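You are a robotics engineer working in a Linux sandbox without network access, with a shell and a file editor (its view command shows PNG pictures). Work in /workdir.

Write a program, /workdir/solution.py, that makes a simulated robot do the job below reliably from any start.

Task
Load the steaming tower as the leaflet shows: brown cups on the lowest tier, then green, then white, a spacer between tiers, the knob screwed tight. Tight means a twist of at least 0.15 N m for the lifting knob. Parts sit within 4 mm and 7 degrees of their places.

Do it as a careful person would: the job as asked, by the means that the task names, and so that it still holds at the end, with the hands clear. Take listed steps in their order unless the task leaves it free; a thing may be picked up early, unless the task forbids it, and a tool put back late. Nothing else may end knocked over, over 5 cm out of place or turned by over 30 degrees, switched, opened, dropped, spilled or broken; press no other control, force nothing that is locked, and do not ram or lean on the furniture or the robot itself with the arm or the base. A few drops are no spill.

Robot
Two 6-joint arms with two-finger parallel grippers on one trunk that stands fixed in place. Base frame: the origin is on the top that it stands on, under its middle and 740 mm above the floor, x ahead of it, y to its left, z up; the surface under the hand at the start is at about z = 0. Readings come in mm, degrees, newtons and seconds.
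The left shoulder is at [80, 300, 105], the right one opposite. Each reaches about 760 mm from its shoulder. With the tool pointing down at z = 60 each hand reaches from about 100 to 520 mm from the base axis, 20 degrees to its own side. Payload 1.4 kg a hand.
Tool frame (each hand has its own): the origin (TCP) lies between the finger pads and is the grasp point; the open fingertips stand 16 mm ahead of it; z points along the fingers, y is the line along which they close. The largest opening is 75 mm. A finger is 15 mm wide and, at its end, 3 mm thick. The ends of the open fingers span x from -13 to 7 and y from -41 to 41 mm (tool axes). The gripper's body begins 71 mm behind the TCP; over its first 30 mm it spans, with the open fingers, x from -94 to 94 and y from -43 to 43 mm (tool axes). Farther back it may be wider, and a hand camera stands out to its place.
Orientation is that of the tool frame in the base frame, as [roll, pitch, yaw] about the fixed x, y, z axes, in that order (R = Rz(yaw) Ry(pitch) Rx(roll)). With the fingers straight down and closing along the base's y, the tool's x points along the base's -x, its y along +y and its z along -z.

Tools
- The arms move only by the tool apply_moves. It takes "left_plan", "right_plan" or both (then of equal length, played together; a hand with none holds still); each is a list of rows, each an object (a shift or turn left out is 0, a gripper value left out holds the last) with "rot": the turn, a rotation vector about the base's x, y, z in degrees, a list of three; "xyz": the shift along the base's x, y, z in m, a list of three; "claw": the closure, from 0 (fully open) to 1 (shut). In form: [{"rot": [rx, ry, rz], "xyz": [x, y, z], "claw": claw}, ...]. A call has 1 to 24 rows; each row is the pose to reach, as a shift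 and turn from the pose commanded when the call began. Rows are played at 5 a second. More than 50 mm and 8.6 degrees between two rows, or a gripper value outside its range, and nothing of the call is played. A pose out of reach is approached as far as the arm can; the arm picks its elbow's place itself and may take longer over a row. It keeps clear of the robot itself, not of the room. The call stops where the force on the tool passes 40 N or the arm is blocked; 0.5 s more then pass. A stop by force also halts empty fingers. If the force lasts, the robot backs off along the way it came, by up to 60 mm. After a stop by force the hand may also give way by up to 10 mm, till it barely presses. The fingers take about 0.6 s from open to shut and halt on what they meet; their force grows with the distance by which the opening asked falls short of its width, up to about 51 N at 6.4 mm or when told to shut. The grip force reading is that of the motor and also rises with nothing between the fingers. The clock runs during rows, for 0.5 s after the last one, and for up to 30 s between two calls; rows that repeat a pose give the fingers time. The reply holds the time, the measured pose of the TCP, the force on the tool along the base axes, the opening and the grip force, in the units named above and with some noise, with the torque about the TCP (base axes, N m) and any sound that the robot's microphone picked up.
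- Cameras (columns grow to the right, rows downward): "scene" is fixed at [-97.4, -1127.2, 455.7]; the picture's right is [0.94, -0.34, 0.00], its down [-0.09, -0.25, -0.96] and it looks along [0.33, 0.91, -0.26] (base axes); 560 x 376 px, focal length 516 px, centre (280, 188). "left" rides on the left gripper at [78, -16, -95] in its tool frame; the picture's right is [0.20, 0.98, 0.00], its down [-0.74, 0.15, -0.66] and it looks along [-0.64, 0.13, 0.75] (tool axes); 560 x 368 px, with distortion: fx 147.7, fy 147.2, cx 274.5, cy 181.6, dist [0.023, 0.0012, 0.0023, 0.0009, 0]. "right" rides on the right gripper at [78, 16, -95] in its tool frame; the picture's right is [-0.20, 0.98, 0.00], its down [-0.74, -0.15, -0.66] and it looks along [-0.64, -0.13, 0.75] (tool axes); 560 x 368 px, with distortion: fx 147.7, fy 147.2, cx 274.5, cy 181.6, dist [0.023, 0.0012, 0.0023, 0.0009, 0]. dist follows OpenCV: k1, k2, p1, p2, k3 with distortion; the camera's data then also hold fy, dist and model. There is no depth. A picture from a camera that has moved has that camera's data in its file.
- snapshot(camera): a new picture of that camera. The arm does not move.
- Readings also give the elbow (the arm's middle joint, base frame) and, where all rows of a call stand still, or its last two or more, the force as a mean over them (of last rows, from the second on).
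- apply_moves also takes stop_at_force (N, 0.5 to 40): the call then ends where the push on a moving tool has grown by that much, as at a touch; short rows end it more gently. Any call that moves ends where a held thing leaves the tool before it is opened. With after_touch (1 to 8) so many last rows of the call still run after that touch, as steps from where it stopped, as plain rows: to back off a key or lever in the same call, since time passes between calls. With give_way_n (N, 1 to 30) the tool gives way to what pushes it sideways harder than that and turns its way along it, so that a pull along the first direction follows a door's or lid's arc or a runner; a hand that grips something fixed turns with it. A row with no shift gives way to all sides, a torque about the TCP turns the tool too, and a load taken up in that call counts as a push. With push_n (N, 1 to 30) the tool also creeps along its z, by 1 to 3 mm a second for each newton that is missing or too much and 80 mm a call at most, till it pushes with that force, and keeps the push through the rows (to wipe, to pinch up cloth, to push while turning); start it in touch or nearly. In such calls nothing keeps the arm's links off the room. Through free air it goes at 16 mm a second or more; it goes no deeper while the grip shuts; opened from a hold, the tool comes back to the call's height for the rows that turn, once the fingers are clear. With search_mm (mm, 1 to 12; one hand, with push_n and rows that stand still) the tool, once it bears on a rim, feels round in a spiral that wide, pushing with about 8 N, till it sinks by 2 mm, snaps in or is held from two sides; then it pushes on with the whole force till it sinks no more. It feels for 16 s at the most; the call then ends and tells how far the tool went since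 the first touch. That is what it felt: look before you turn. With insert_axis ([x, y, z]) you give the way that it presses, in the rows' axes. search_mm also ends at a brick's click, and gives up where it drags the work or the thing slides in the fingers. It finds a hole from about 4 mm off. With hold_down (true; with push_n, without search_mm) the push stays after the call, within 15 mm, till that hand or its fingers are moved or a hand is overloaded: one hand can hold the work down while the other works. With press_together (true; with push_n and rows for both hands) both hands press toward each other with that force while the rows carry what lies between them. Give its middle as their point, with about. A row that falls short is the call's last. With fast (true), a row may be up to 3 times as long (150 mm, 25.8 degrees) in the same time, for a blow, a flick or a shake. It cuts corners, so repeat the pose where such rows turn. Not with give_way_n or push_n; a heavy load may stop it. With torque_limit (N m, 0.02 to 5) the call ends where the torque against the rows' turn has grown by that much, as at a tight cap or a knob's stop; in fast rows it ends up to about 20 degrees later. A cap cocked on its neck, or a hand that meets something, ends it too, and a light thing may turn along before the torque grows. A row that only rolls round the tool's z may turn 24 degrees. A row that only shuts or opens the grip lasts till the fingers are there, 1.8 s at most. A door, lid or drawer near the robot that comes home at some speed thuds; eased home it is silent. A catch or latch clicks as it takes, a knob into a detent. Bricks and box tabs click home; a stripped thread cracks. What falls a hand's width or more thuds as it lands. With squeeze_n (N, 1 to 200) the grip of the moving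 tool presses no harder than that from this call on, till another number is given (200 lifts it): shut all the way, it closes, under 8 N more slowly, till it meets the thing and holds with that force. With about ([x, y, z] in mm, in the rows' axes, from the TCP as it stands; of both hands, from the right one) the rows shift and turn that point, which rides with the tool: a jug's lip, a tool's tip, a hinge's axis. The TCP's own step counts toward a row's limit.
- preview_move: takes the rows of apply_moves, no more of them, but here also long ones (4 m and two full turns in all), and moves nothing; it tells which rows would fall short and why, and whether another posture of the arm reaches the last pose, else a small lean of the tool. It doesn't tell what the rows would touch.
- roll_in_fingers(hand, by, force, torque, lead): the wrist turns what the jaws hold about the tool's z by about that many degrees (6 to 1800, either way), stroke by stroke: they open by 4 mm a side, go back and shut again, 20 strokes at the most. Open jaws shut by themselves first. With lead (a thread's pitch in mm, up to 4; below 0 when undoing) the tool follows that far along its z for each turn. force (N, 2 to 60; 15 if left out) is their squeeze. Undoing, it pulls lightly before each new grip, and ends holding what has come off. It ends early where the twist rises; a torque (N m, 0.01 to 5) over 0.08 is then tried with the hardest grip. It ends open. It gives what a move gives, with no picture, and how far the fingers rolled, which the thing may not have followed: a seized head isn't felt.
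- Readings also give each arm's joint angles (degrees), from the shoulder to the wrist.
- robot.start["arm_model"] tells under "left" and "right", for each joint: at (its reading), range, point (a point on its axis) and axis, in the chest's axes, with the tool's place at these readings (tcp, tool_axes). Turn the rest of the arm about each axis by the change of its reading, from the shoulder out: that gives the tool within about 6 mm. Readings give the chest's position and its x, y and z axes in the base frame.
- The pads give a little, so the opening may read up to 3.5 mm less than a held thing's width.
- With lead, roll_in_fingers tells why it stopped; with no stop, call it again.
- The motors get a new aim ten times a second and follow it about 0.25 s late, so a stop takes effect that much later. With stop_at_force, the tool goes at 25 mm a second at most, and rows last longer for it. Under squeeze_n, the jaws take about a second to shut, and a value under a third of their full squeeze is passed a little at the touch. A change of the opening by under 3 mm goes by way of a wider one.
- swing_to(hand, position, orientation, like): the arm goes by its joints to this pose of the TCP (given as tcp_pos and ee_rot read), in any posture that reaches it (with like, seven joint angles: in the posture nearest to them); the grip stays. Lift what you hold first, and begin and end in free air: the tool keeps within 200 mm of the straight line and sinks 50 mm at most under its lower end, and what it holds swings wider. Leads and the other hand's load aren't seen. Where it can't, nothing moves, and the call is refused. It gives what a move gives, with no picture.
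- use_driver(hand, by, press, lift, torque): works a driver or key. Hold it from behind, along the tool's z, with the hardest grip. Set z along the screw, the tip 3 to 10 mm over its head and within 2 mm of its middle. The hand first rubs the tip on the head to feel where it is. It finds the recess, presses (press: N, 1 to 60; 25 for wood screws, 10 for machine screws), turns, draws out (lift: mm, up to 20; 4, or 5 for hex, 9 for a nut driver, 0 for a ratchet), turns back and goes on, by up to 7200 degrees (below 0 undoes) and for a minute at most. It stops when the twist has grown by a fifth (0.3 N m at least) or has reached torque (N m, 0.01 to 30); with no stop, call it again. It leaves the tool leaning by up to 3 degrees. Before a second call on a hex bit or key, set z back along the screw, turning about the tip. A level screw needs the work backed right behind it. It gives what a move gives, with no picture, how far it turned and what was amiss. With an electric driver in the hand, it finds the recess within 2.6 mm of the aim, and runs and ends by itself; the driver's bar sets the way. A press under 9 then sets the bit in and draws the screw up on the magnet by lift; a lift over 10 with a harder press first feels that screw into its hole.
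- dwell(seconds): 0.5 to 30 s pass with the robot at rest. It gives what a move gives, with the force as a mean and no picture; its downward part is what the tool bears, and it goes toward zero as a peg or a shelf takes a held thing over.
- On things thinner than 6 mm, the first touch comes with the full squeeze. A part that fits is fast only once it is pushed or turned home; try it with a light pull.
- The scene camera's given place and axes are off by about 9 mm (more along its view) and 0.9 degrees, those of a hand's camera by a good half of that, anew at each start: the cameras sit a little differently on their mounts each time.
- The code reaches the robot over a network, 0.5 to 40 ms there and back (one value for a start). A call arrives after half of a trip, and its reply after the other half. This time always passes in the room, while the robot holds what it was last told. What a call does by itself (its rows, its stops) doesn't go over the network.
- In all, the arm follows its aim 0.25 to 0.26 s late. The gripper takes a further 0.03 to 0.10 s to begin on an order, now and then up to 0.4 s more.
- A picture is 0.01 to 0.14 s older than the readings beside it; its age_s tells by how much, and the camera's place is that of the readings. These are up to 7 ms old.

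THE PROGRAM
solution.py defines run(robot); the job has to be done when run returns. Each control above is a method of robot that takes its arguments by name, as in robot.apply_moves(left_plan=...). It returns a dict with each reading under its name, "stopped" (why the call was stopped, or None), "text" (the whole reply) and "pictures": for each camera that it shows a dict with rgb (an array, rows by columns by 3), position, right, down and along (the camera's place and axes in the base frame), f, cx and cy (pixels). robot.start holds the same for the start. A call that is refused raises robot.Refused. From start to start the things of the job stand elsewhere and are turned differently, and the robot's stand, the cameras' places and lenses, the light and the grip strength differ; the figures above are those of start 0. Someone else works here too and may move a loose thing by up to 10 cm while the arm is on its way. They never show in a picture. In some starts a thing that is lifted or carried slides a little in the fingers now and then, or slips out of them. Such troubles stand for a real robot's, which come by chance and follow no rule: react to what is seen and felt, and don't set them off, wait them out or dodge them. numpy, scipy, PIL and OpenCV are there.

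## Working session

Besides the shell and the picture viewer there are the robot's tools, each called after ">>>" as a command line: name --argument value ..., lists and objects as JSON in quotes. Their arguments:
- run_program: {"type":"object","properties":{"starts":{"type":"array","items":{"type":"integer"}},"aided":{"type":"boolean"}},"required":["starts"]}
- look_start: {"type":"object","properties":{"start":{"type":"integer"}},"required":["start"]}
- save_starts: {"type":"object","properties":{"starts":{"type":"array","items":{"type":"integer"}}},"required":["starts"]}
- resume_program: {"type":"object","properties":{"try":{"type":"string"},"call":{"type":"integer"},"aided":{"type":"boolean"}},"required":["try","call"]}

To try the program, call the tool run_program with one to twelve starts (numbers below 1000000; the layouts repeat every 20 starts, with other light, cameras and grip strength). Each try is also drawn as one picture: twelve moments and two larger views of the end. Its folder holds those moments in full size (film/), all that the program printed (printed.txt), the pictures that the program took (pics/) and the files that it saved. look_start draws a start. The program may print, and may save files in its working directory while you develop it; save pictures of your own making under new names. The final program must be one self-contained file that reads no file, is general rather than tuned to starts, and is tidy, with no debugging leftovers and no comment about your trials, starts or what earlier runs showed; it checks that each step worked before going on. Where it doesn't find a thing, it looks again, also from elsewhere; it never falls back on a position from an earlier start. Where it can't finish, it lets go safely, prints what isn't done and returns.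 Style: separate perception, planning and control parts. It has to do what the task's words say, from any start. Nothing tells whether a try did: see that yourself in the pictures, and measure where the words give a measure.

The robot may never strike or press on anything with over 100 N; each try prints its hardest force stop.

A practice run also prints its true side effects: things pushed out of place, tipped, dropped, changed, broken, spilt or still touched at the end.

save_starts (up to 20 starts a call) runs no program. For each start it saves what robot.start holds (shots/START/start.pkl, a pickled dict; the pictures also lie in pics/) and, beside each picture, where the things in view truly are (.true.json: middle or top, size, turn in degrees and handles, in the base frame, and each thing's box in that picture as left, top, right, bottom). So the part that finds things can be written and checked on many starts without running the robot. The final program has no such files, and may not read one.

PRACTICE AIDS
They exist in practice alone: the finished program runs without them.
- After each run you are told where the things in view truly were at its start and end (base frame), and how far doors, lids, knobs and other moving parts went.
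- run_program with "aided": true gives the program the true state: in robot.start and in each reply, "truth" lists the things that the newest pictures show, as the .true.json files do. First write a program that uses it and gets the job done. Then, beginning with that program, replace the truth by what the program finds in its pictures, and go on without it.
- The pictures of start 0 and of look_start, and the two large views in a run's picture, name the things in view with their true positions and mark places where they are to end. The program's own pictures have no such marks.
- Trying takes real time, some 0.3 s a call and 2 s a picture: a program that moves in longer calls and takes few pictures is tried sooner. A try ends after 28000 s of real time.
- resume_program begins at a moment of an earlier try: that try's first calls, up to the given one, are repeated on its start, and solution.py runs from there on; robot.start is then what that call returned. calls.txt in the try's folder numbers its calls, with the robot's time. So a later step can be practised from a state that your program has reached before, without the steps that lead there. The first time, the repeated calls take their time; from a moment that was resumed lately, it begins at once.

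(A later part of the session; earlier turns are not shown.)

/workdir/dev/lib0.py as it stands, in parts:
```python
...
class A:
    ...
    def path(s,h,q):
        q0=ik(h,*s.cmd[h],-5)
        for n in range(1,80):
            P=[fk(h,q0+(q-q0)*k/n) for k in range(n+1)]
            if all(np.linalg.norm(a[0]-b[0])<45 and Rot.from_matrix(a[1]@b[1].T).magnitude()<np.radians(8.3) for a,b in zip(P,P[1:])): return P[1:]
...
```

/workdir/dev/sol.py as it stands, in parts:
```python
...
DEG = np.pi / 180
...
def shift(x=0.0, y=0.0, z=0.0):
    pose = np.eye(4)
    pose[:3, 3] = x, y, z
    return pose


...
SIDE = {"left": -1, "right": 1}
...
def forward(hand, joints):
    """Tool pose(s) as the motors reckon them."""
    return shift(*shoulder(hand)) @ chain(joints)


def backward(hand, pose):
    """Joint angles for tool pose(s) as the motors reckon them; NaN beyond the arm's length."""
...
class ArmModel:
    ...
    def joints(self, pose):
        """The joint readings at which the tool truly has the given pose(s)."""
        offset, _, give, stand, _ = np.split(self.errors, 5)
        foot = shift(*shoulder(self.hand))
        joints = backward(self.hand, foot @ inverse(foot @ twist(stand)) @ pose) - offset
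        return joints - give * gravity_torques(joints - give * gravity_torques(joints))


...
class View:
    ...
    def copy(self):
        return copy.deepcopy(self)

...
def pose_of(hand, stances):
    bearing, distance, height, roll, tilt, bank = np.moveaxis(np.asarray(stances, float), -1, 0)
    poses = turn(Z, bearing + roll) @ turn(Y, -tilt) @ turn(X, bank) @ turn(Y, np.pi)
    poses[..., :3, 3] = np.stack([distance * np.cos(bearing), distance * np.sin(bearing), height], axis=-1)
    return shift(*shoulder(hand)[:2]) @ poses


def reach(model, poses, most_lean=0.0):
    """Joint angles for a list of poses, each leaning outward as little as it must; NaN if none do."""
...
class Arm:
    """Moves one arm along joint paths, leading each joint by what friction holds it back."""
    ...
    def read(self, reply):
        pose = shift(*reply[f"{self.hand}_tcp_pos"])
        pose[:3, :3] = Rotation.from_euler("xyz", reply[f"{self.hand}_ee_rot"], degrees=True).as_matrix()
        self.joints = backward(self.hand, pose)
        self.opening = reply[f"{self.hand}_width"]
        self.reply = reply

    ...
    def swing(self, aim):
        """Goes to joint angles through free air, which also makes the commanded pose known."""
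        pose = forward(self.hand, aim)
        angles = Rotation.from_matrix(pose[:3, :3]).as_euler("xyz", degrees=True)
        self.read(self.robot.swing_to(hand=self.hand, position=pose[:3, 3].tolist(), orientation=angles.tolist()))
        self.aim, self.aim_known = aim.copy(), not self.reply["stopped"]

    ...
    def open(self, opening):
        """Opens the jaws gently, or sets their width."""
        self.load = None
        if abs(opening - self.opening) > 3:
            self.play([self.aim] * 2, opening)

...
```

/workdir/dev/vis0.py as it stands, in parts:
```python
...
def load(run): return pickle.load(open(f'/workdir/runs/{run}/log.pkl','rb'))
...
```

```bash
cd /workdir; cat runs/008_start43/log.txt | cut -c1-170
```

```text
[58 83] tower [322.5 -54.   19.3   0.    0.    0.7] {'brown cup': 4, 'green cup': 4, 'white cup': 4, 'spacer': 2, 'tier': 2, 'knob': 1, 'base': 0}
[58 83] PLAN brown cup right cost 7 [ 335.8 -367.6] tilt 0 seat [50.  0. 14.] spot None
[61 102]   track False [0. 0. 0.]
[62 104]   glide z47.5 miss [-0.9  1.4 -2.6] [ 0.   0.4 -0.1] F [-0.3 -1.   1.2] w 69.9
[63 105]   glide z47.5 miss [-1.   0.7 -1.5] [-0.   0.2 -0.2] F [-0.4  0.4 -1. ] w 69.9
[64 107]   glide z31.5 miss [-1.1  0.3 -1.7] [ 0.1  0.3 -0.4] F [0.5 0.1 1.1] w 69.9
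[65 108]   glide z31.5 miss [-0.5 -0.4 -0.8] [-0.   0.1 -0.4] F [-0.3  0.5 -1.3] w 69.9
[67 110]   closed 51.1 20.4
[68 112]   glide z75.9 miss [-1.4  0.7 -1.2] [0.2 0.5 0.1] F [-0.4  0.  -2.3] w 51.1
[69 112]   hold [-2.3 -0.   4.9] d [-0.5 -0.   0. ] [-0.4  0.7  0. ] w 51.1
[71 115]   hold [-2.3  0.1  4.9] d [ 0.   0.2 -0. ] [ 0.4  0.1 -0. ] w 51.1
[71 115]   track True [0.4 0.9 0. ]
[72 119]   glide z70.2 miss [-0.2 -1.6 -1.1] [-0.   0.2  0. ] F [ 0.3 -0.2  0.5] w 51.1
[73 120]   glide z70.2 miss [-0.3  1.3 -1.6] [0.1 0.  0.3] F [-3.4 -3.2 -1.3] w 51.1
[74 121]   glide z70.2 miss [-2.  -0.6 -3.2] [-0.2  0.4  0.4] F [2.6 2.7 0.2] w 51.1
[75 122]   glide z70.2 miss [1.1 2.3 0.5] [ 0.3 -0.3  0.5] F [-0.8 -0.6 -1.8] w 51.1
[76 122]   hold [-2.5  0.   5.1] d [-0.2 -0.1  0.2] [-0.2 -0.4  0. ] w 51.1
[76 122]   track True [-0.6 -0.1  0. ]
[77 124]   glide z46.4 miss [-0.8 -0.3 -0.4] [0.3 0.  0.3] F [0.  0.6 0.6] w 51.1
[78 125]   glide z46.4 miss [ 0.3  1.  -1.7] [0.3 0.1 0.4] F [-3.1 -2.6 -1.2] w 51.1
[79 126]   glide z46.4 miss [-1.3 -1.1 -2.9] [0.  0.4 0.5] F [1.9 2.  0.1] w 51.1
[80 127]   glide z46.4 miss [-1.3 -0.2 -2.6] [-0.   0.2  0.2] F [-0.  -0.7 -1.8] w 51.1
[81 128]   glide z38.9 miss [-0.6  0.1 -1.2] [0.2 0.1 0. ] F [1.1 1.1 2. ] w 51.1
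[82 129]   glide z38.9 miss [-0.7  0.6 -0.3] [0.2 0.1 0.1] F [1.2 0.8 0.4] w 51.1
[85 132]   glide z70.4 miss [-2.5 -1.7 -2.9] [-0.4  0.9 -0.2] F [-0.8 -0.4 -1.6] w 63.9
[86 132]   track True [ 0.  -0.7 -0.1]
[86 132] PLAN brown cup right cost 7 [ 417.1 -283.1] tilt 0 seat [ 0. 50. 14.] spot None
[89 139]   track False [0. 0. 0.]
[90 140]   glide z47.5 miss [ 0.3 -0.6 -0.1] [-0.2  0.1  0.3] F [-0.1 -0.3  1. ] w 70.0
[91 142]   glide z31.5 miss [-0.6 -0.7 -0.2] [-0.2 -0.3  0.2] F [-0.1  0.5  1.1] w 70.0
[92 143]   glide z31.5 miss [-2.  -0.7 -1.3] [-0.3  0.6  0.3] F [-3.5 -0.7 -0.3] w 70.0
[93 144]   glide z31.5 miss [-0.6 -1.  -0.1] [-0.2  0.3  0.4] F [-3.8 -0.1 -0.8] w 70.0
[94 145]   glide z31.5 miss [ 0.6 -0.3  0.6] [-0.2  0.1  0.4] F [-3.8 -0.5 -0.7] w 70.0
[96 147]   closed 50.9 20.1
[97 149]   glide z77.1 miss [-1.6 -0.6 -6.3] [-0.1  0.9 -0. ] F [-0.5  0.1 -2.5] w 50.9
[98 149]   hold [-0.9  0.   6.4] d [-0.6  0.   0.2] [-0.5  1.1 -0. ] w 50.9
[100 153]   hold [-0.7  0.1  6.2] d [ 0.1  0.1 -0.2] [ 0.1  0.4 -0. ] w 50.9
[100 153]   track True [0.8 1.  0. ]
[101 157]   glide z71.5 miss [ 0.4 -0.6 -1.6] [ 0.3  0.  -0.2] F [ 0.4 -0.3  0.8] w 50.9
[102 158]   glide z71.5 miss [-1.8 -1.8 -2.8] [-0.3  0.6 -0.1] F [-2.5 -3.5 -1.3] w 50.9
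[103 159]   glide z71.5 miss [0.7 0.2 1.1] [ 0.1  0.1 -0.2] F [-1.9 -2.3 -2.1] w 50.9
[104 159]   hold [-0.8  0.1  6.3] d [-0.1 -0.   0.2] [-0.  -0.3  0. ] w 50.9
[104 159]   track True [-0.6 -0.6  0.1]
[105 160]   glide z47.6 miss [-0.3  0.1  0.9] [ 0.3  0.2 -0.2] F [0.4 0.4 0.1] w 50.9
[106 162]   glide z40.1 miss [-0.4 -0.6 -0.3] [ 0.2  0.2 -0.3] F [0.7 0.6 1.7] w 50.9
[107 163]   glide z40.1 miss [-0.2 -0.2 -0.1] [ 0.2  0.2 -0.3] F [-1.7 -2.5  0.5] w 50.9
[110 165]   glide z71.6 miss [-1.2 -2.1 -4.8] [-0.5  0.7 -0.3] F [-0.5 -0.1 -1.2] w 63.6
[111 165]   track True [ 0.1 -0.1 -0.1]
[111 165] PLAN brown cup right cost 8 [ 191.1 -189.1] tilt 0 seat [ -0. -50.  14.] spot None
[114 172]   track True [-1.4  1.2  0.3]
[115 173]   glide z47.5 miss [ 0.9 -0.3 -0.5] [-0.1 -0.2 -0.1] F [0.2 0.4 1.5] w 69.9
[116 175]   glide z31.5 miss [-0.4 -0.7 -0.9] [-0.4  0.1  0. ] F [ 0.5 -0.3  1.2] w 69.9
[117 176]   glide z31.5 miss [ 0.8 -0.7 -0.9] [-0.3 -0.1 -0.1] F [ 0.1  1.  -0.6] w 69.9
[118 177]   glide z31.5 miss [-0.6 -1.4 -0.2] [ 0.1 -0.5  0. ] F [1.8 1.3 0.6] w 69.9
[119 178]   glide z31.5 miss [-0.4 -1.6 -1.6] [-0.3 -0.1 -0.1] F [-1.9 -0.9 -0.5] w 69.9
[121 180]   closed 51.1 21.9
[122 182]   glide z75.4 miss [-0.4 -0.8  0.5] [ 0.1 -0.1 -0.1] F [-1.2 -0.1 -2.3] w 51.1
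[123 182]   hold [-2.   0.1  4.5] d [-0.5  0.1  0.1] [-0.2  0.9 -0. ] w 51.1
[125 187]   hold [-2.1 -0.   4.7] d [-0.1 -0.1  0.2] [-0.1 -0.   0. ] w 51.1
[125 187]   track True [ 1.8 -1.5 -0.3]
[126 190]   glide z70.0 miss [-1.6 -0.  -1.9] [-0.1  0.2  0.2] F [-0.1  0.4  0.7] w 51.1
[127 191]   glide z70.0 miss [ 0.4 -1.1 -1.1] [ 0.1 -0.   0.2] F [-0.7  0.7 -2. ] w 51.1
[128 192]   glide z70.0 miss [ 0.4 -0.2 -0.8] [ 0.1 -0.  -0.1] F [-0.2 -1.1 -1.8] w 51.1
[129 192]   hold [-2.2 -0.   4.8] d [-0.1 -0.   0.1] [ 0.1 -0.1 -0. ] w 51.1
[129 192]   track True [-0.3  0.7 -0.1]
[130 194]   glide z46.1 miss [-1.1 -1.4 -1.6] [-0.1  0.2 -0. ] F [ 0.5 -0.2  0.5] w 51.1
[131 195]   glide z46.1 miss [ 1.1 -0.3  0.2] [ 0.1 -0.2  0. ] F [-2.1 -1.9 -1.7] w 51.1
[132 196]   glide z46.1 miss [-1.6 -1.9 -2.5] [-0.1  0.2 -0. ] F [2.  0.8 0. ] w 51.1
[133 197]   glide z46.1 miss [-1.2 -1.7 -2.2] [-0.   0.1 -0. ] F [-0.4 -0.7 -1.9] w 51.1
[134 198]   glide z38.6 miss [-1.4  0.4 -1.2] [-0.1  0.1  0.3] F [ 0.7 -0.6  0.7] w 51.1
[135 199]   glide z38.6 miss [-0.4  0.   0. ] [ 0.  -0.2  0.2] F [-1.3 -0.5 -1.5] w 51.1
[138 202]   glide z70.1 miss [-1.4  0.1 -3.4] [-0.4  0.6  0.3] F [-0.1 -0.1 -1.5] w 64.3
[139 202]   track True [-0.6 -0.1  0.1]
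[139 202] PLAN brown cup right cost 8 [ 499.4 -281. ] tilt 0 seat [-50.   0.  14.] spot None
[142 207]   track False [0. 0. 0.]
[143 208]   glide z47.5 miss [-1.5 -0.7 -7.3] [-0.3  1.1 -0.3] F [4.8 0.1 0.3] w 70.3
[144 209]   glide z47.5 miss [ 1.2 -1.7 -1.3] [-0.4 -0.1  0.1] F [ 1.   0.6 -1.2] w 70.3
[145 210]   glide z47.5 miss [-0.2 -1.   0.7] [-0.2 -0.2  0.1] F [ 4.2 -0.5  0.6] w 70.3
[146 212]   glide z31.5 miss [ 0.1 -1.8 -0.6] [-0.3 -0.   0.1] F [3.1 0.8 0.9] w 70.3
[147 213]   glide z31.5 miss [ 0.2 -1.2 -0.3] [-0.3  0.   0.2] F [ 2.1 -0.1  0.5] w 70.3
[148 214]   glide z31.5 miss [-0.1 -1.8 -0.3] [-0.3 -0.   0.2] F [ 0.2  0.2 -0.1] w 70.3
[149 215]   glide z31.5 miss [ 0.3 -1.1 -0.5] [-0.3 -0.1  0.2] F [ 0.6 -0.4 -0.2] w 70.3
[151 217]   closed 51.0 21.4
[152 219]   glide z76.1 miss [-0.9 -0.4  0.5] [ 0.  0. -0.] F [-6.4 -0.3 -2.5] w 51.0
[153 219]   hold [-1.3  0.1  4.8] d [-0.1  0.1 -0.3] [-0.1  1.1 -0. ] w 51.0
[156 228]   hold [-1.3  0.1  4.8] d [0. 0. 0.] [ 0.1 -0.4 -0. ] w 51.0
[156 228]   track True [-0.3  0.4  0. ]
[157 231]   glide z70.1 miss [-0.5 -1.1 -1.1] [ 0.1  0.2 -0.1] F [ 0.2 -0.2  1. ] w 51.0
[158 232]   glide z70.1 miss [ 0.6 -0.5 -0.9] [0.3 0.1 0. ] F [-1.4 -1.5 -1.2] w 51.0
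[159 232]   hold [-1.3  0.1  4.8] d [ 0.  0. -0.] [-0.   0.1  0. ] w 51.0
[159 232]   track True [ 0.5 -0.4 -0.1]
[160 234]   glide z46.1 miss [-1.6 -1.5 -2.5] [-0.1  0.3  0.2] F [ 0.2 -0.4  0.7] w 51.0
[161 235]   glide z46.1 miss [-0.2 -1.4 -1.7] [0.  0.2 0.3] F [-0.8  0.1 -1.7] w 51.0
[162 236]   glide z46.1 miss [-0.7 -0.7 -1.3] [0.1 0.1 0.1] F [ 0.5 -0.1 -1.9] w 51.0
[163 237]   glide z46.1 miss [ 0.2  0.  -0.3] [ 0.3  0.  -0.3] F [-0.5 -0.4 -2. ] w 51.0
[164 238]   glide z38.6 miss [-1.6 -0.6 -0.6] [-0.   0.3 -0.3] F [0.8 0.5 2.7] w 51.0
[165 240]   glide z38.6 miss [-0.3 -0.4 -0.4] [-0.   0.3 -0.5] F [-2.2 -2.8  0.6] w 51.0
[168 242]   glide z70.1 miss [-0.7 -0.6 -1.7] [-0.2  0.4 -0.5] F [ 0.1 -0.5 -1.5] w 63.7
[169 242]   track True [-0.1 -0.2 -0.1]
[169 242] PLAN spacer right cost 7 [259.6 149.7] tilt 15 seat [ 0.  0. 34.] spot None
[172 249]   track False [0. 0. 0.]
[173 251]   glide z45.4 miss [-0.3 -0.9 -3.9] [-0.5  0.4 -0. ] F [1.9 3.6 0.7] w 42.0
[174 252]   glide z45.4 miss [ 1.   0.4 -3.5] [-0.1  0.2 -0.1] F [ 0.6  2.2 -0.5] w 42.0
[175 253]   glide z45.4 miss [-0.6 -1.8 -2.7] [-0.2  0.3 -0.1] F [2.6 5.6 0.9] w 42.0
[176 254]   glide z45.4 miss [ 0.6 -1.1 -1.3] [ 0.1  0.2 -0.1] F [-0.   0.2 -1.1] w 42.0
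[177 255]   glide z29.4 miss [-1.3 -2.6 -4.3] [-0.3  0.4  0. ] F [1.1 1.3 1.3] w 42.0
[178 256]   glide z29.4 miss [-0.8 -2.8 -4.4] [-0.4  0.5 -0.1] F [-1.9 -3.2 -0.9] w 42.0
[179 258]   glide z29.4 miss [0.2 0.5 0.8] [0.3 0.2 0. ] F [-1.9 -4.5 -1.2] w 42.0
[181 260]   closed 20.8 27.4
[182 261]   glide z76.0 miss [1.2 1.7 1.8] [ 0.7 -0.2 -0.1] F [-1.6 -3.7 -1.5] w 20.8
[183 261]   hold [-4.   0.   6.2] d [0. 0. 0.] [0. 0. 0.] w 20.8
[185 265]   hold [-4.4 -0.   6.3] d [-0.4 -0.   0.1] [-0. -0.  0.] w 20.8
[185 265]   track True [ 0.9 -0.1 -0. ]
[186 266]   glide z168.0 miss [-2.2  0.7 -1.1] [-0.4  0.1  0.2] F [2.  3.  1.4] w 20.8
[187 267]   glide z168.0 miss [ 0.7 -0.1  0.3] [-0.1 -0.1 -0.2] F [-0.9 -0.1 -1.8] w 20.8
[188 267]   hold [-4.6 -0.3  6.3] d [-0.2 -0.3  0. ] [ 0. -0. -0.] w 20.8
[188 267]   track True [-0.2 -0.   0.1]
[189 268]   glide z166.0 miss [-0.3 -1.5 -5.3] [-0.6  0.4 -0.3] F [2.2 2.1 1.4] w 20.8
[190 270]   glide z166.0 miss [-0.4 -2.3 -2.9] [-0.6  0.4 -0.3] F [-0.1  0.5 -1.7] w 20.8
[191 271]   glide z166.0 miss [-0.2 -1.4 -2.1] [-0.4  0.2 -0.3] F [-0.1 -0.8 -2.2] w 20.8
[192 272]   glide z166.0 miss [2.3 0.6 2.5] [ 0.2 -0.4 -0.3] F [-0.7 -0.3 -2.2] w 20.8
[193 273]   glide z166.0 miss [-0.3 -1.  -0.8] [-0.4  0.2 -0.2] F [2.2 1.6 1.3] w 20.8
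[194 274]   glide z166.0 miss [ 0.5 -1.4  0.8] [-0.3  0.1 -0.3] F [-1.  -0.8 -1.8] w 20.8
[195 275]   glide z158.0 miss [-0.5 -1.1 -3.9] [-0.7  0.5 -0.2] F [2.4 1.5 1.1] w 20.8
[197 276]   glide z150.0 miss [ 1.4 -0.  -2.5] [-0.4  0.2 -0.3] F [2.3 2.7 1.2] w 20.8
[199 278]   glide z142.0 miss [1.9 1.  0.7] [ 0.4 -0.7 -0.2] F [2.8 2.7 1.4] w 20.8
[201 279]   glide z134.0 miss [2.  0.8 0.1] [ 0.3 -0.5 -0.2] F [0.5 0.8 0.7] w 20.8
[203 281]   glide z75.6 miss [ 1.6  1.8 -0.8] [ 0.4 -0.5 -0.1] F [0.6 0.4 1.2] w 20.8
[206 284]   glide z158.0 miss [-0.4 -0.8 -1.9] [-0.3  0.2 -0.6] F [-2.6 -2.1 -2.2] w 33.0
[207 284]   track True [ 0.3  0.3 -0.1]
[207 284] PLAN tier left cost 8 [408.8 150.9] tilt 25 seat [ 0.   0.  37.3] spot None
[211 296]   track False [0. 0. 0.]
[212 298]   glide z36.6 miss [-0.5  1.6 -0.2] [0.1 0.1 0.3] F [0.2 0.7 1.2] w 44.3
[213 299]   glide z20.6 miss [-3.8  2.3  0.1] [0.4 0.7 0.3] F [-1.4  1.1  4.8] w 44.3
[214 300]   glide z20.6 miss [2.2 0.5 0.3] [-0.  -0.4  0.4] F [-3.5  1.   1.9] w 44.3
[215 302]   glide z20.6 miss [ 4.1 -1.   0.3] [-0.4 -1.1  0.3] F [ 2.4 -0.1  1.2] w 44.3
[216 303]   glide z20.6 miss [1.4 0.7 0.3] [-0.  -0.3  0.4] F [-2.   0.6 -0.5] w 44.3
[218 304]   closed 23.3 56.9
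[219 306]   glide z65.8 miss [-6.6  2.3 -9.4] [ 0.9  2.1 -0.1] F [ 0.2  0.4 -3.9] w 23.3
[220 306]   hold [ 2.4 -0.3 18.6] d [-0.1 -0.3  0.5] [-0.1 -0.5 -0.2] w 23.3
[222 310]   hold [ 2.4 -0.1 18.5] d [ 0.1  0.1 -0.2] [0.2 0.2 0.1] w 23.3
[222 310]   track False [0. 0. 0.]
[224 312]   hold [ 2.4  0.  18.4] d [ 0.   0.2 -0. ] [0.2 0.2 0.2] w 23.3
[224 312]   track False [0. 0. 0.]
[226 314]   hold [ 2.4  0.  18.4] d [0. 0. 0.] [ 0. -0. -0.] w 22.9
[226 314]   track True [ 0.4 -2.9  0.1]
[228 318]   glide z158.0 miss [-0.5  0.2 -6.3] [0.9 0.8 0.3] F [ 2.9 -3.6 -0.1] w 22.9
[229 319]   glide z158.0 miss [ 0.8 -0.5  1.3] [-0.4 -0.1  0.3] F [ 0.9 -1.3 -2.2] w 22.9
[230 320]   glide z158.0 miss [-1.6  1.4 -3.2] [0.2 0.3 0.2] F [ 2.6 -3.4 -0.3] w 22.9
[231 321]   glide z158.0 miss [-0.8  2.2 -3.9] [0.3 0.4 0.3] F [-0.8  0.2 -2.9] w 22.9
[232 321]   hold [ 2.4  0.  18.4] d [0. 0. 0.] [ 0. -0. -0.] w 22.9
[232 321]   track False [0. 0. 0.]
[233 322]   glide z156.0 miss [ 0.3 -1.2 -1.3] [0.  0.3 0.2] F [-2.1  3.4 -3.8] w 22.9
[234 324]   glide z156.0 miss [ -1.9   3.5 -11.2] [1.3 1.1 0.3] F [ 1.  -1.9 -1. ] w 22.9
[235 325]   glide z156.0 miss [-1.7  2.3 -9.4] [1.  0.9 0.2] F [ 0.2  0.5 -3.7] w 22.9
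[236 326]   glide z156.0 miss [ 0.6  0.2 -2.3] [0.2 0.2 0.4] F [-0.2 -0.3 -3.5] w 22.9
[237 327]   glide z156.0 miss [ 0.2 -0.1  0.6] [-0.2  0.   0.2] F [ 1.1 -0.5 -3. ] w 22.9
[238 328]   glide z156.0 miss [0.5 0.5 0.4] [-0.2 -0.   0.3] F [ 0.8 -1.8 -2.3] w 22.9
[239 330]   glide z148.0 miss [-2.5  3.2 -4.8] [0.9 0.7 0.3] F [ 2.5 -2.7 -0.5] w 22.9
[241 331]   glide z140.0 miss [ 0.2  1.8 -1.8] [0.4 0.2 0.3] F [ 2.3 -3.8  0.8] w 22.9
[243 332]   glide z132.0 miss [-0.5  1.1  5.5] [-0.4 -0.3  0.2] F [ 2.6 -2.2  2.4] w 22.9
[245 333]   glide z124.0 miss [-0.3  1.5 11.4] [-0.7 -0.6  0.3] F [-1.4  0.4 11. ] w 22.9
[247 336]   glide z74.8 miss [-0.5  0.2 10. ] [-0.6 -0.5  0.3] F [-0.9  2.5 13.5] w 22.9
[249 336] HITCH in place stopped in row 1 (left hand): the force on the tool passed its limit at 40 N (the readings are from after the stop); the commanded pose is now th
[251 339]   glide z80.2 miss [ 0.7  0.7 -0.3] [0.  0.  0.1] F [-0.7  0.8  0. ] w 44.1
[252 339]   track False [0. 0. 0.]
[252 339] PLAN tier left cost 8 [293.7 367. ] tilt 25 seat [ 0.   0.  37.3] spot None
[255 345]   track False [0. 0. 0.]
[256 347]   glide z36.6 miss [-0.5 -0.1 -1.2] [-0.3  0.5  0.1] F [-0.3  0.6  1.4] w 44.1
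[257 348]   glide z20.6 miss [-3.5 -0.9  0.7] [-0.6  1.4  0.2] F [-2.  -0.6  7.5] w 44.1
[258 349]   glide z20.6 miss [1.2 0.  0.7] [ 0.1 -1.   0.2] F [-0.2  0.7  4. ] w 44.1
[259 350]   glide z20.6 miss [3.1 0.9 0.7] [-0.  -0.3  0.3] F [-1.6 -0.9 -0.2] w 44.1
[260 352]   glide z20.6 miss [-0.3 -1.   0.7] [ 0.1 -0.5 -0. ] F [2.1 1.3 0.9] w 44.1
[262 353]   closed 23.3 56.4
[263 355]   glide z66.4 miss [-6.2 -1.8 -3.9] [-0.5  1.5  0.1] F [ 0.3 -0.6 -3.6] w 23.3
[264 355]   hold [ 1.7 -0.2 18.9] d [-0.1 -0.2 -0.3] [ 0.1  0.1 -0.1] w 23.3
[267 363]   hold [ 1.8 -0.2 18.8] d [ 0.1  0.  -0.2] [ 0.1  0.2 -0.1] w 23.3
[267 363]   track False [0. 0. 0.]
[269 365]   hold [ 1.9 -0.5 18.9] d [ 0.1 -0.4  0.1] [ 1.5  0.1 -0.7] w 23.3
[269 365]   track False [0. 0. 0.]
[271 368]   hold [ 1.8 -0.5 19. ] d [-0.   0.   0.1] [-0.  -0.1  0. ] w 23.3
[271 368]   track False [0. 0. 0.]
[273 371]   hold [ 1.8 -0.5 19. ] d [-0.   0.1  0.1] [ 0.1 -0.   0. ] w 23.3
[273 371]   track False [0. 0. 0.]
[275 375]   hold [ 1.9 -0.5 19. ] d [ 0.1 -0.  -0.1] [-0.1  0.1 -0. ] w 23.3
[275 375]   track False [0. 0. 0.]
[275 375] HITCH in bring the tower is not in view
```

View /workdir/start0/pics/000_scene.png

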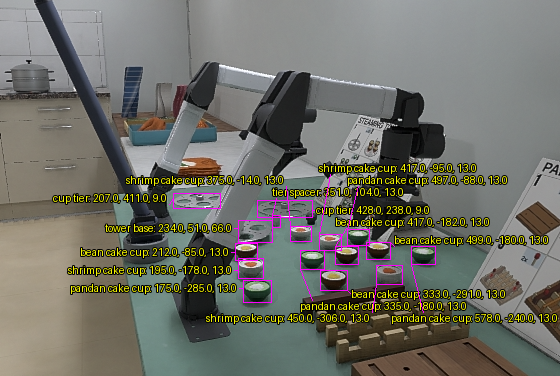

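```bash
cd /workdir/dev; cat > jd.py <<'E'
import pickle,sys,numpy as np
from sol import *
np.set_printoptions(precision=2,suppress=True,linewidth=220,sign=' ',floatmode='fixed')
def calls(run):
    f=open(f'/workdir/runs/{run}/calls.pkl','rb'); out=[]
    while 1:
        try: out.append(pickle.load(f))
        except Exception: return out
def pose(r,h):
    p=shift(*r[h+'_tcp_pos']); p[:3,:3]=Rotation.from_euler('xyz',r[h+'_ee_rot'],degrees=True).as_matrix(); return p
def moves(run):
    C=calls(run); cmd={h:pose(C[0][2],h) for h in SIDE}; q={h:backward(h,cmd[h]) for h in SIDE}; out=[]
    for n,(name,kw,r) in enumerate(C):
        if name=='swing_to':
            h=kw['hand']; cmd[h]=shift(*kw['position']); cmd[h][:3,:3]=Rotation.from_euler('xyz',kw['orientation'],degrees=True).as_matrix(); q[h]=backward(h,pose(r,h))
        if name=='apply_moves':
            h='left' if 'left_plan' in kw else 'right'; aims=[backward(h,cmd[h])]
            for row in kw[h+'_plan']:
                p=cmd[h].copy(); p[:3,3]+=np.array(row.get('xyz',[0,0,0]))*1000; p[:3,:3]=Rotation.from_rotvec(row.get('rot',[0,0,0]),degrees=True).as_matrix()@p[:3,:3]; aims.append(backward(h,p))
            q1=backward(h,pose(r,h)); out.append(dict(n=n,h=h,aims=np.array(aims),q0=q[h],q1=q1,r=r,kw=kw)); q[h]=q1
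            cmd[h]=pose(r,h) if r['stopped'] else p
    return out
if __name__=='__main__':
    for m in moves(sys.argv[1]):
        if int(sys.argv[2])<=m['n']<=int(sys.argv[3]):
            print(m['n'],len(m['aims'])-1,'ask',(m['aims'][-1]-m['q0'])/DEG,'lag',(m['aims'][-1]-m['q1'])/DEG)
E
python jd.py 008_start43 60 82;python jd.py 008_start43 172 203; python jd.py 008_start43 228 241; python - <<'E'
from jd import *
C=calls('008_start43'); print(C[190][2]['text'])
E
```

```text
60 9 ask [ 36.56  16.97   9.90 -22.99   1.26   3.59] lag [ 0.50  1.42  0.30 -0.48  0.51  0.63]
62 5 ask [ 0.70  3.29  4.08 -5.72  0.51  0.63] lag [ 0.28  1.16  0.46 -0.38  0.42  0.40]
63 3 ask [-0.85 -1.43 -1.20 -0.38  0.42  0.40] lag [-0.45 -1.22 -1.15 -0.44  0.41  0.51]
64 4 ask [ 0.54  2.04  3.15 -3.98  0.41  0.56] lag [ 0.41  0.84  0.73 -0.46  0.52  0.53]
65 3 ask [-0.64 -1.22 -1.21 -0.46  0.52  0.53] lag [-0.32 -1.15 -1.02 -0.53  0.41  0.56]
67 3 ask [-0.32 -1.15 -1.02 -0.53  0.41  0.56] lag [-0.28 -1.09 -1.02 -0.39  0.40  0.49]
68 7 ask [ 0.68 -3.69 -8.39 10.84  0.40  0.49] lag [ 0.31 -1.32 -1.09  0.56  0.43  0.52]
70 14 ask [ 52.88  20.02 -52.90  19.89  -0.99  -1.08] lag [ 0.56  1.00 -1.52 -0.31 -0.06 -0.45]
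72 14 ask [  0.90   8.30  15.09 -11.46  -0.47  -0.64] lag [ 0.65  1.16  0.50 -0.43 -0.45 -0.64]
73 3 ask [ 0.81  1.04 -1.34 -0.43 -0.45 -0.64] lag [ 0.48  0.77 -0.95 -0.35 -0.46 -0.66]
74 3 ask [-0.83 -1.30  1.26 -0.35 -0.46 -0.66] lag [-0.46 -1.20  0.63 -0.32 -0.43 -0.50]
75 3 ask [ 0.53 -1.47 -1.45 -0.32 -0.43 -0.50] lag [ 0.21 -1.57 -0.29 -0.48 -0.47 -0.52]
77 5 ask [-0.67  1.39  5.99 -5.19 -0.47 -0.61] lag [-0.37  1.32  0.37 -0.19 -0.45 -0.71]
78 3 ask [ 0.60  1.35 -1.23 -0.19 -0.45 -0.71] lag [ 0.27  0.89 -0.73 -0.23 -0.45 -0.64]
79 3 ask [-0.71 -1.37  1.34 -0.23 -0.45 -0.64] lag [-0.35 -1.17  0.69 -0.17 -0.43 -0.48]
80 3 ask [ 0.59 -1.45 -1.34 -0.17 -0.43  1.38] lag [ 0.23 -1.48 -1.21 -0.17 -0.55  0.81]
81 3 ask [-0.69  1.21  1.74 -1.75 -0.55  0.81] lag [-0.37  1.09  0.54 -0.23 -0.46  0.73]
82 3 ask [ 0.57 -1.03 -0.23 -0.23 -0.46  0.73] lag [ 0.24 -0.97 -0.08 -0.34 -0.46  0.70]
173 5 ask [ 0.78 -1.73  8.45 -6.91 -0.45  0.41] lag [ 0.45 -1.45  1.11 -0.95 -0.47  0.28]
174 3 ask [-0.65 -1.85 -0.63 -0.95 -0.47  0.28] lag [-0.28 -1.86 -0.53 -0.64 -0.48  0.25]
175 3 ask [ 0.71 -2.47  1.41 -0.64 -0.48  0.25] lag [ 0.36 -1.70  0.20 -0.30 -0.49  0.21]
176 3 ask [-0.62 -1.77 -1.50 -0.30 -0.49  0.21] lag [-0.26 -1.74 -1.24 -0.29 -0.48  0.27]
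177 4 ask [ 0.75  1.18  4.02 -3.83 -0.48  0.27] lag [ 0.35  1.23 -0.39  0.03 -0.38  0.26]
178 3 ask [-0.67  1.44 -2.19  1.32 -0.38  0.26] lag [-0.32  1.37 -2.08  1.18 -0.39  0.22]
179 3 ask [ 0.67  1.52 -3.29  1.71 -0.39  0.22] lag [ 0.34  1.42 -1.99  1.20 -0.38  0.30]
181 3 ask [ 0.34  1.42 -1.99  1.20 -0.38  0.30] lag [ 0.31  1.32 -1.63  0.74 -0.48  0.27]
182 7 ask [ -0.71   2.66 -14.32  12.14  -0.48   0.50] lag [-0.28  1.53 -1.69  1.33 -0.39  0.53]
184 14 ask [-22.32 -34.73  31.78   3.33   0.78  -1.10] lag [-0.11 -1.41  0.71 -0.81  0.32 -0.33]
186 3 ask [-0.66 -2.26  2.88 -2.80  0.32 -0.33] lag [-0.57 -1.42  0.66 -0.92  0.32 -0.34]
187 3 ask [-0.89 -0.53 -1.37 -0.92  0.32 -0.34] lag [-0.48 -0.56 -1.05 -0.82  0.32 -0.32]
189 3 ask [ 0.83 -0.99  1.87 -1.34  0.32 -0.32] lag [ 0.46 -0.87  0.03 -0.31  0.31 -0.39]
190 3 ask [-0.53 -1.06 -1.98  1.30  0.31 -0.39] lag [-0.18 -1.05 -1.43  0.64  0.32 -0.35]
191 3 ask [ 0.80 -1.10 -1.98  0.64  0.32 -0.35] lag [ 0.47 -1.10 -1.80  0.67  0.31 -0.38]
192 3 ask [-0.51 -1.19 -2.14  0.67  0.31 -0.38] lag [-0.20 -1.22 -1.11  0.58  0.31 -0.36]
193 3 ask [ 0.79 -1.27  1.66  0.58  0.31 -0.36] lag [ 0.43 -1.22  0.88  0.51  0.32 -0.32]
194 3 ask [-0.56 -0.46 -1.31  0.51  0.32 -0.32] lag [-0.19 -0.54 -0.82  0.20  0.31 -0.35]
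195 4 ask [ 0.81 -1.30  3.80 -3.35  0.45 -0.35] lag [ 0.41 -1.20  0.78 -0.93  0.45 -0.36]
197 3 ask [-0.57 -1.92  2.79 -2.96  0.45 -0.36] lag [-0.23 -1.68  0.93 -0.84  0.43 -0.41]
199 3 ask [ 0.78 -2.37  3.14 -2.65  0.43 -0.41] lag [ 0.44 -1.33  0.59 -0.05  0.44 -0.35]
201 3 ask [-0.54  0.90  2.53 -1.72  0.44 -0.35] lag [-0.24  0.90  0.59  0.02  0.44 -0.36]
203 9 ask [  0.84   1.62  13.25 -13.29   0.46  -0.36] lag [ 0.36  0.95  0.58  0.04  0.51 -0.54]
228 4 ask [-0.89 -2.53  3.01 -4.50  0.34  0.51] lag [-0.46 -2.60  1.15 -2.03  0.26  0.49]
229 3 ask [ 0.68 -3.27 -1.37 -2.01  0.26  0.49] lag [ 0.31 -2.14 -1.54 -1.34  0.27  0.43]
230 3 ask [-0.67 -2.14  1.39 -1.34  0.27  0.43] lag [-0.29 -2.04  0.34 -1.20  0.29  0.50]
231 3 ask [ 0.69 -0.75 -1.69 -1.20  0.29  0.50] lag [ 0.28 -0.75 -1.76 -1.12  0.24  0.41]
233 3 ask [-0.69  1.32 -2.35 -1.12  0.24  0.41] lag [-0.32  0.59 -1.51 -1.11  0.19  0.46]
234 3 ask [ 0.69 -1.51  1.39 -1.11  0.19  0.46] lag [ 0.33 -1.41 -0.38 -0.77  0.24  0.46]
235 4 ask [-0.67 -2.08 -2.00 -0.77  0.24  0.33] lag [-0.33 -2.06 -1.68 -0.81  0.22  0.33]
236 4 ask [ 0.65 -2.68 -2.54 -0.81  0.22  0.29] lag [ 0.33 -2.44 -1.54 -0.93  0.34  0.33]
237 3 ask [-0.70 -2.74 -1.55 -0.93  0.34  0.33] lag [-0.40 -2.37 -1.50 -0.92  0.23  0.29]
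238 3 ask [ 0.63 -1.76 -0.78 -0.92  0.23  0.29] lag [ 0.31 -1.70 -0.93 -0.85  0.32  0.28]
239 4 ask [-0.72 -1.81  3.22 -2.65  0.32  0.25] lag [-0.30 -1.79  0.41 -1.21  0.40  0.32]
241 3 ask [ 0.64 -2.12  2.39 -3.49  0.40  0.32] lag [ 0.25 -1.85  0.67 -1.34  0.41  0.17]
time_s: 269.6
left_tcp_pos: [194.6, 464.6, 182.7]
left_ee_rot: [179.6, 3.7, -129.3]
left_wrist_force: [0.5, 0.3, 0.8]
left_mean force: [-0.13, 0.02, 0.23]
left_torque: [-0.06, -0.01, 0.03]
left_width: 75.2
left_grasp_force: 0.1
left_joint angles: [-50.5, -5.3, 0.0, 95.9, 85.7, 90.4, 0.3]
left_elbow: [55.9, 297.6, 367.5]
right_tcp_pos: [320.2, -55.4, 165.2]
right_ee_rot: [-178.5, 15.2, -136.3]
right_wrist_force: [-0.6, -0.1, -1.2]
right_mean force: [-0.12, 0.49, -1.74]
right_torque: [0.04, -0.02, -0.03]
right_width: 20.8
right_grasp_force: 27.2
right_joint angles: [43.9, 15.2, 0.0, 77.5, 72.2, 91.6, 0.2]
right_elbow: [125.7, -236.9, 359.4]
right joints allow a turn about the tool's z of: [120.0, -120.0]
chest position: [0.1, -0.0, 104.9]
chest axes: [[1.0, 0.0, 0.0], [0.0, 1.0, 0.0], [0.0, 0.0, 1.0]]
```

```bash
cd /workdir/dev; cat > jd2.py <<'E'
from jd import *
import cv2
def jac(h,q):
    T=forward(h,q); J=[]
    for k in range(6):
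        T2=forward(h,q+1e-6*np.eye(6)[k]); J.append(np.r_[(T2-T)[:3,3]/1000,Rotation.from_matrix(T2[:3,:3]@T[:3,:3].T).as_rotvec()]/1e-6)
    return np.array(J).T
def plot(panels,fn,cols=3,W=420,H=260):
    rows=(len(panels)+cols-1)//cols; im=np.full((rows*H,cols*W,3),255,np.uint8)
    for k,(title,series) in enumerate(panels):
        o=np.array([k%cols*W,k//cols*H]); allp=np.vstack([np.c_[x,y] for x,y,*_ in series if len(x)]); lo,hi=allp.min(0),allp.max(0); hi=hi+1e-9
        f=lambda p:(o+[35,H-20]+(p-lo)/(hi-lo)*[W-45,-(H-40)]).astype(int)
        cv2.rectangle(im,tuple(f(lo)),tuple(f(hi)),(200,200,200))
        if lo[1]<0<hi[1]: cv2.line(im,tuple(f(np.r_[lo[0],0])),tuple(f(np.r_[hi[0],0])),(200,200,200))
        for c,(x,y,*ln) in zip([(0,0,220),(220,0,0),(0,150,0),(0,0,0),(200,0,200),(0,160,200)]*3,series):
            P=f(np.c_[x,y])
            for p in P: cv2.circle(im,tuple(p),2,c,-1)
            if ln: cv2.polylines(im,[P.astype(np.int32)],False,c)
        cv2.putText(im,'%s x[%.2f %.2f] y[%.2f %.2f]'%(title,lo[0],hi[0],lo[1],hi[1]),tuple(o+[5,14]),0,0.42,(0,0,0))
    cv2.imwrite('/workdir/v/'+fn,im)
if __name__=='__main__':
    M=[m for m in moves('008_start43') if m['h']=='right' and 'right_mean force' in m['r']]
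    lag=np.array([m['aims'][-1]-m['q1'] for m in M]); tau=np.array([jac('right',m['q1']).T@np.r_[m['r']['right_mean force'],m['r']['right_torque']] for m in M])
    q=np.array([m['q1'] for m in M]); mv=np.array([m['q1']-m['q0'] for m in M])
    P=[('tau%d'%j,[(lag[:,j]/DEG,tau[:,j])]) for j in range(6)]
    for j in range(6):
        a=mv[:,j]>0.15*DEG; b=mv[:,j]<-0.15*DEG; c=~(a|b)
        P.append(('lag%d'%j,[(q[s,j]/DEG,lag[s,j]/DEG) for s in (a,b,c)]))
    plot(P,'jd.png')
E
python jd2.py
```

```text
(no output)
```

View /workdir/v/jd.png

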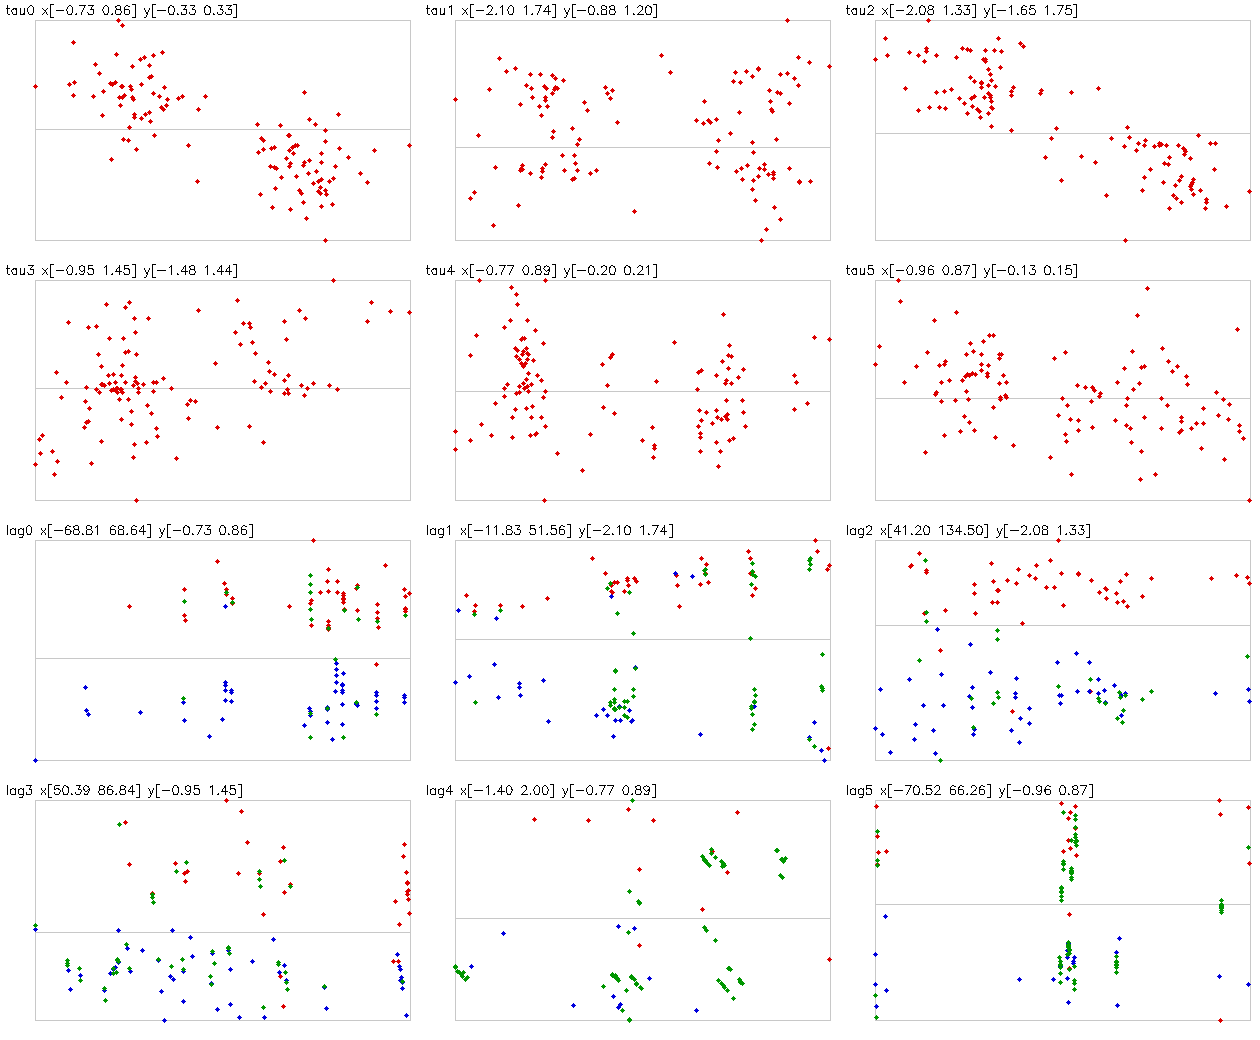

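```bash
cd /workdir; cat > solution.py <<'E'
import sys; sys.path.insert(0,'/workdir/dev')
import pickle
from sol import *
def run(robot):
    arms={h:Arm(robot,h) for h in SIDE}
    for h,a in arms.items():
        a.swing(reach(a.model,pose_of(h,[0,330,150,0,15*DEG,0])[None],0.5)[0])
    base={h:a.aim.copy() for h,a in arms.items()}
    ramp=np.r_[np.arange(1,61),np.arange(59,-1,-1),np.arange(1,61)]*0.15
    rng=np.random.default_rng(0)
    st=np.repeat([2,-2]*4+[3,-3,1.5,-1.5,2.5,-2.5,1.8,-1.8,1.6,-1.6,1.4,-1.4,1.2,-1.2,1,-1,.8,-.8,.6,-.6,.4,-.4]+list(np.arange(1,16)*0.6)+list(np.arange(14,-1,-1)*0.6),3)
    log=[]
    for l,r in zip(ramp,st):
        kw={}
        for h,v in (('left',l),('right',r)):
            a=arms[h]; aim=base[h]+v*DEG*np.array([1,1,-1,-1,1,1]); s,p=forward(h,a.aim),forward(h,aim)
            kw[h+'_plan']=[dict(xyz=((p-s)[:3,3]/1000).tolist(),rot=Rotation.from_matrix(p[:3,:3]@s[:3,:3].T).as_rotvec(degrees=True).tolist())]; a.aim=aim
        rep=robot.apply_moves(fast=True,**kw)
        for a in arms.values(): a.read(rep)
        log.append({h:(a.aim.copy(),a.joints.copy(),dict(rep)) for h,a in arms.items()})
    pickle.dump(log,open('ramp.pkl','wb'))
E
```

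```text
(no output)
```

>>> run_program --starts '[43]' --aided true

```text
start 43: the program ran to its end; ended at 131 s after 182 calls; force stops 0; side effects: none; picture: runs/009_start43/film.png
truly, at the start (base frame, mm): tower base middle [322.0, -53.0, 66.0], turned -89.0 degrees; bean cake cup middle [335.0, -367.0, 13.0], turned 145.0 degrees; bean cake cup middle [499.0, -280.0, 13.0], turned 20.0 degrees; bean cake cup middle [417.0, -282.0, 13.0], turned -121.0 degrees; tier spacer middle [216.0, 72.0, 13.0], turned -56.0 degrees; cup tier middle [408.0, 151.0, 9.0], turned -73.0 degrees; pandan cake cup middle [149.0, -346.0, 13.0], turned -9.0 degrees; pandan cake cup middle [499.0, -197.0, 13.0], turned -27.0 degrees; pandan cake cup middle [335.0, -280.0, 13.0], turned 98.0 degrees; pandan cake cup middle [532.0, -390.0, 13.0], turned 44.0 degrees; tier spacer middle [258.0, 148.0, 13.0], turned -55.0 degrees; cup tier middle [293.0, 367.0, 9.0], turned 2.0 degrees; shrimp cake cup middle [424.0, -400.0, 13.0], turned -98.0 degrees; shrimp cake cup middle [335.0, -197.0, 13.0], turned 51.0 degrees; shrimp cake cup middle [245.0, -304.0, 13.0], turned -44.0 degrees; shrimp cake cup middle [417.0, -195.0, 13.0], turned -168.0 degrees
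truly, at the end (base frame, mm): tower base middle [322.0, -53.0, 66.0], turned -89.0 degrees; bean cake cup middle [335.0, -367.0, 13.0], turned 145.0 degrees; bean cake cup middle [499.0, -280.0, 13.0], turned 20.0 degrees; bean cake cup middle [417.0, -282.0, 13.0], turned -121.0 degrees; tier spacer middle [216.0, 72.0, 13.0], turned -56.0 degrees; cup tier middle [408.0, 151.0, 9.0], turned -73.0 degrees; pandan cake cup middle [149.0, -346.0, 13.0], turned -9.0 degrees; pandan cake cup middle [499.0, -197.0, 13.0], turned -27.0 degrees; pandan cake cup middle [335.0, -280.0, 13.0], turned 98.0 degrees; pandan cake cup middle [532.0, -390.0, 13.0], turned 44.0 degrees; tier spacer middle [258.0, 148.0, 13.0], turned -55.0 degrees; cup tier middle [293.0, 367.0, 9.0], turned 2.0 degrees; shrimp cake cup middle [424.0, -400.0, 13.0], turned -98.0 degrees; shrimp cake cup middle [335.0, -197.0, 13.0], turned 51.0 degrees; shrimp cake cup middle [245.0, -304.0, 13.0], turned -44.0 degrees; shrimp cake cup middle [417.0, -195.0, 13.0], turned -168.0 degrees
```

```bash
cd /workdir/dev; cat > jd3.py <<'E'
from jd2 import *
import glob
L=pickle.load(open(sorted(glob.glob('/workdir/runs/*/ramp.pkl'))[-1],'rb')); P=[]
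for h in SIDE:
    a=np.array([l[h][0] for l in L])/DEG; q=np.array([l[h][1] for l in L])/DEG
    for j in range(6):
        S=[np.s_[:60],np.s_[59:120],np.s_[119:]] if h=='left' else [np.s_[:24],np.s_[24:90],np.s_[90:]]
        P.append(('%s lag%d'%(h,j),[(q[s,j],(a-q)[s,j],*([1] if h=='left' or s.start==90 else [])) for s in S]))
plot(P,'jd.png')
E
python jd3.py
```

```text
(no output)
```

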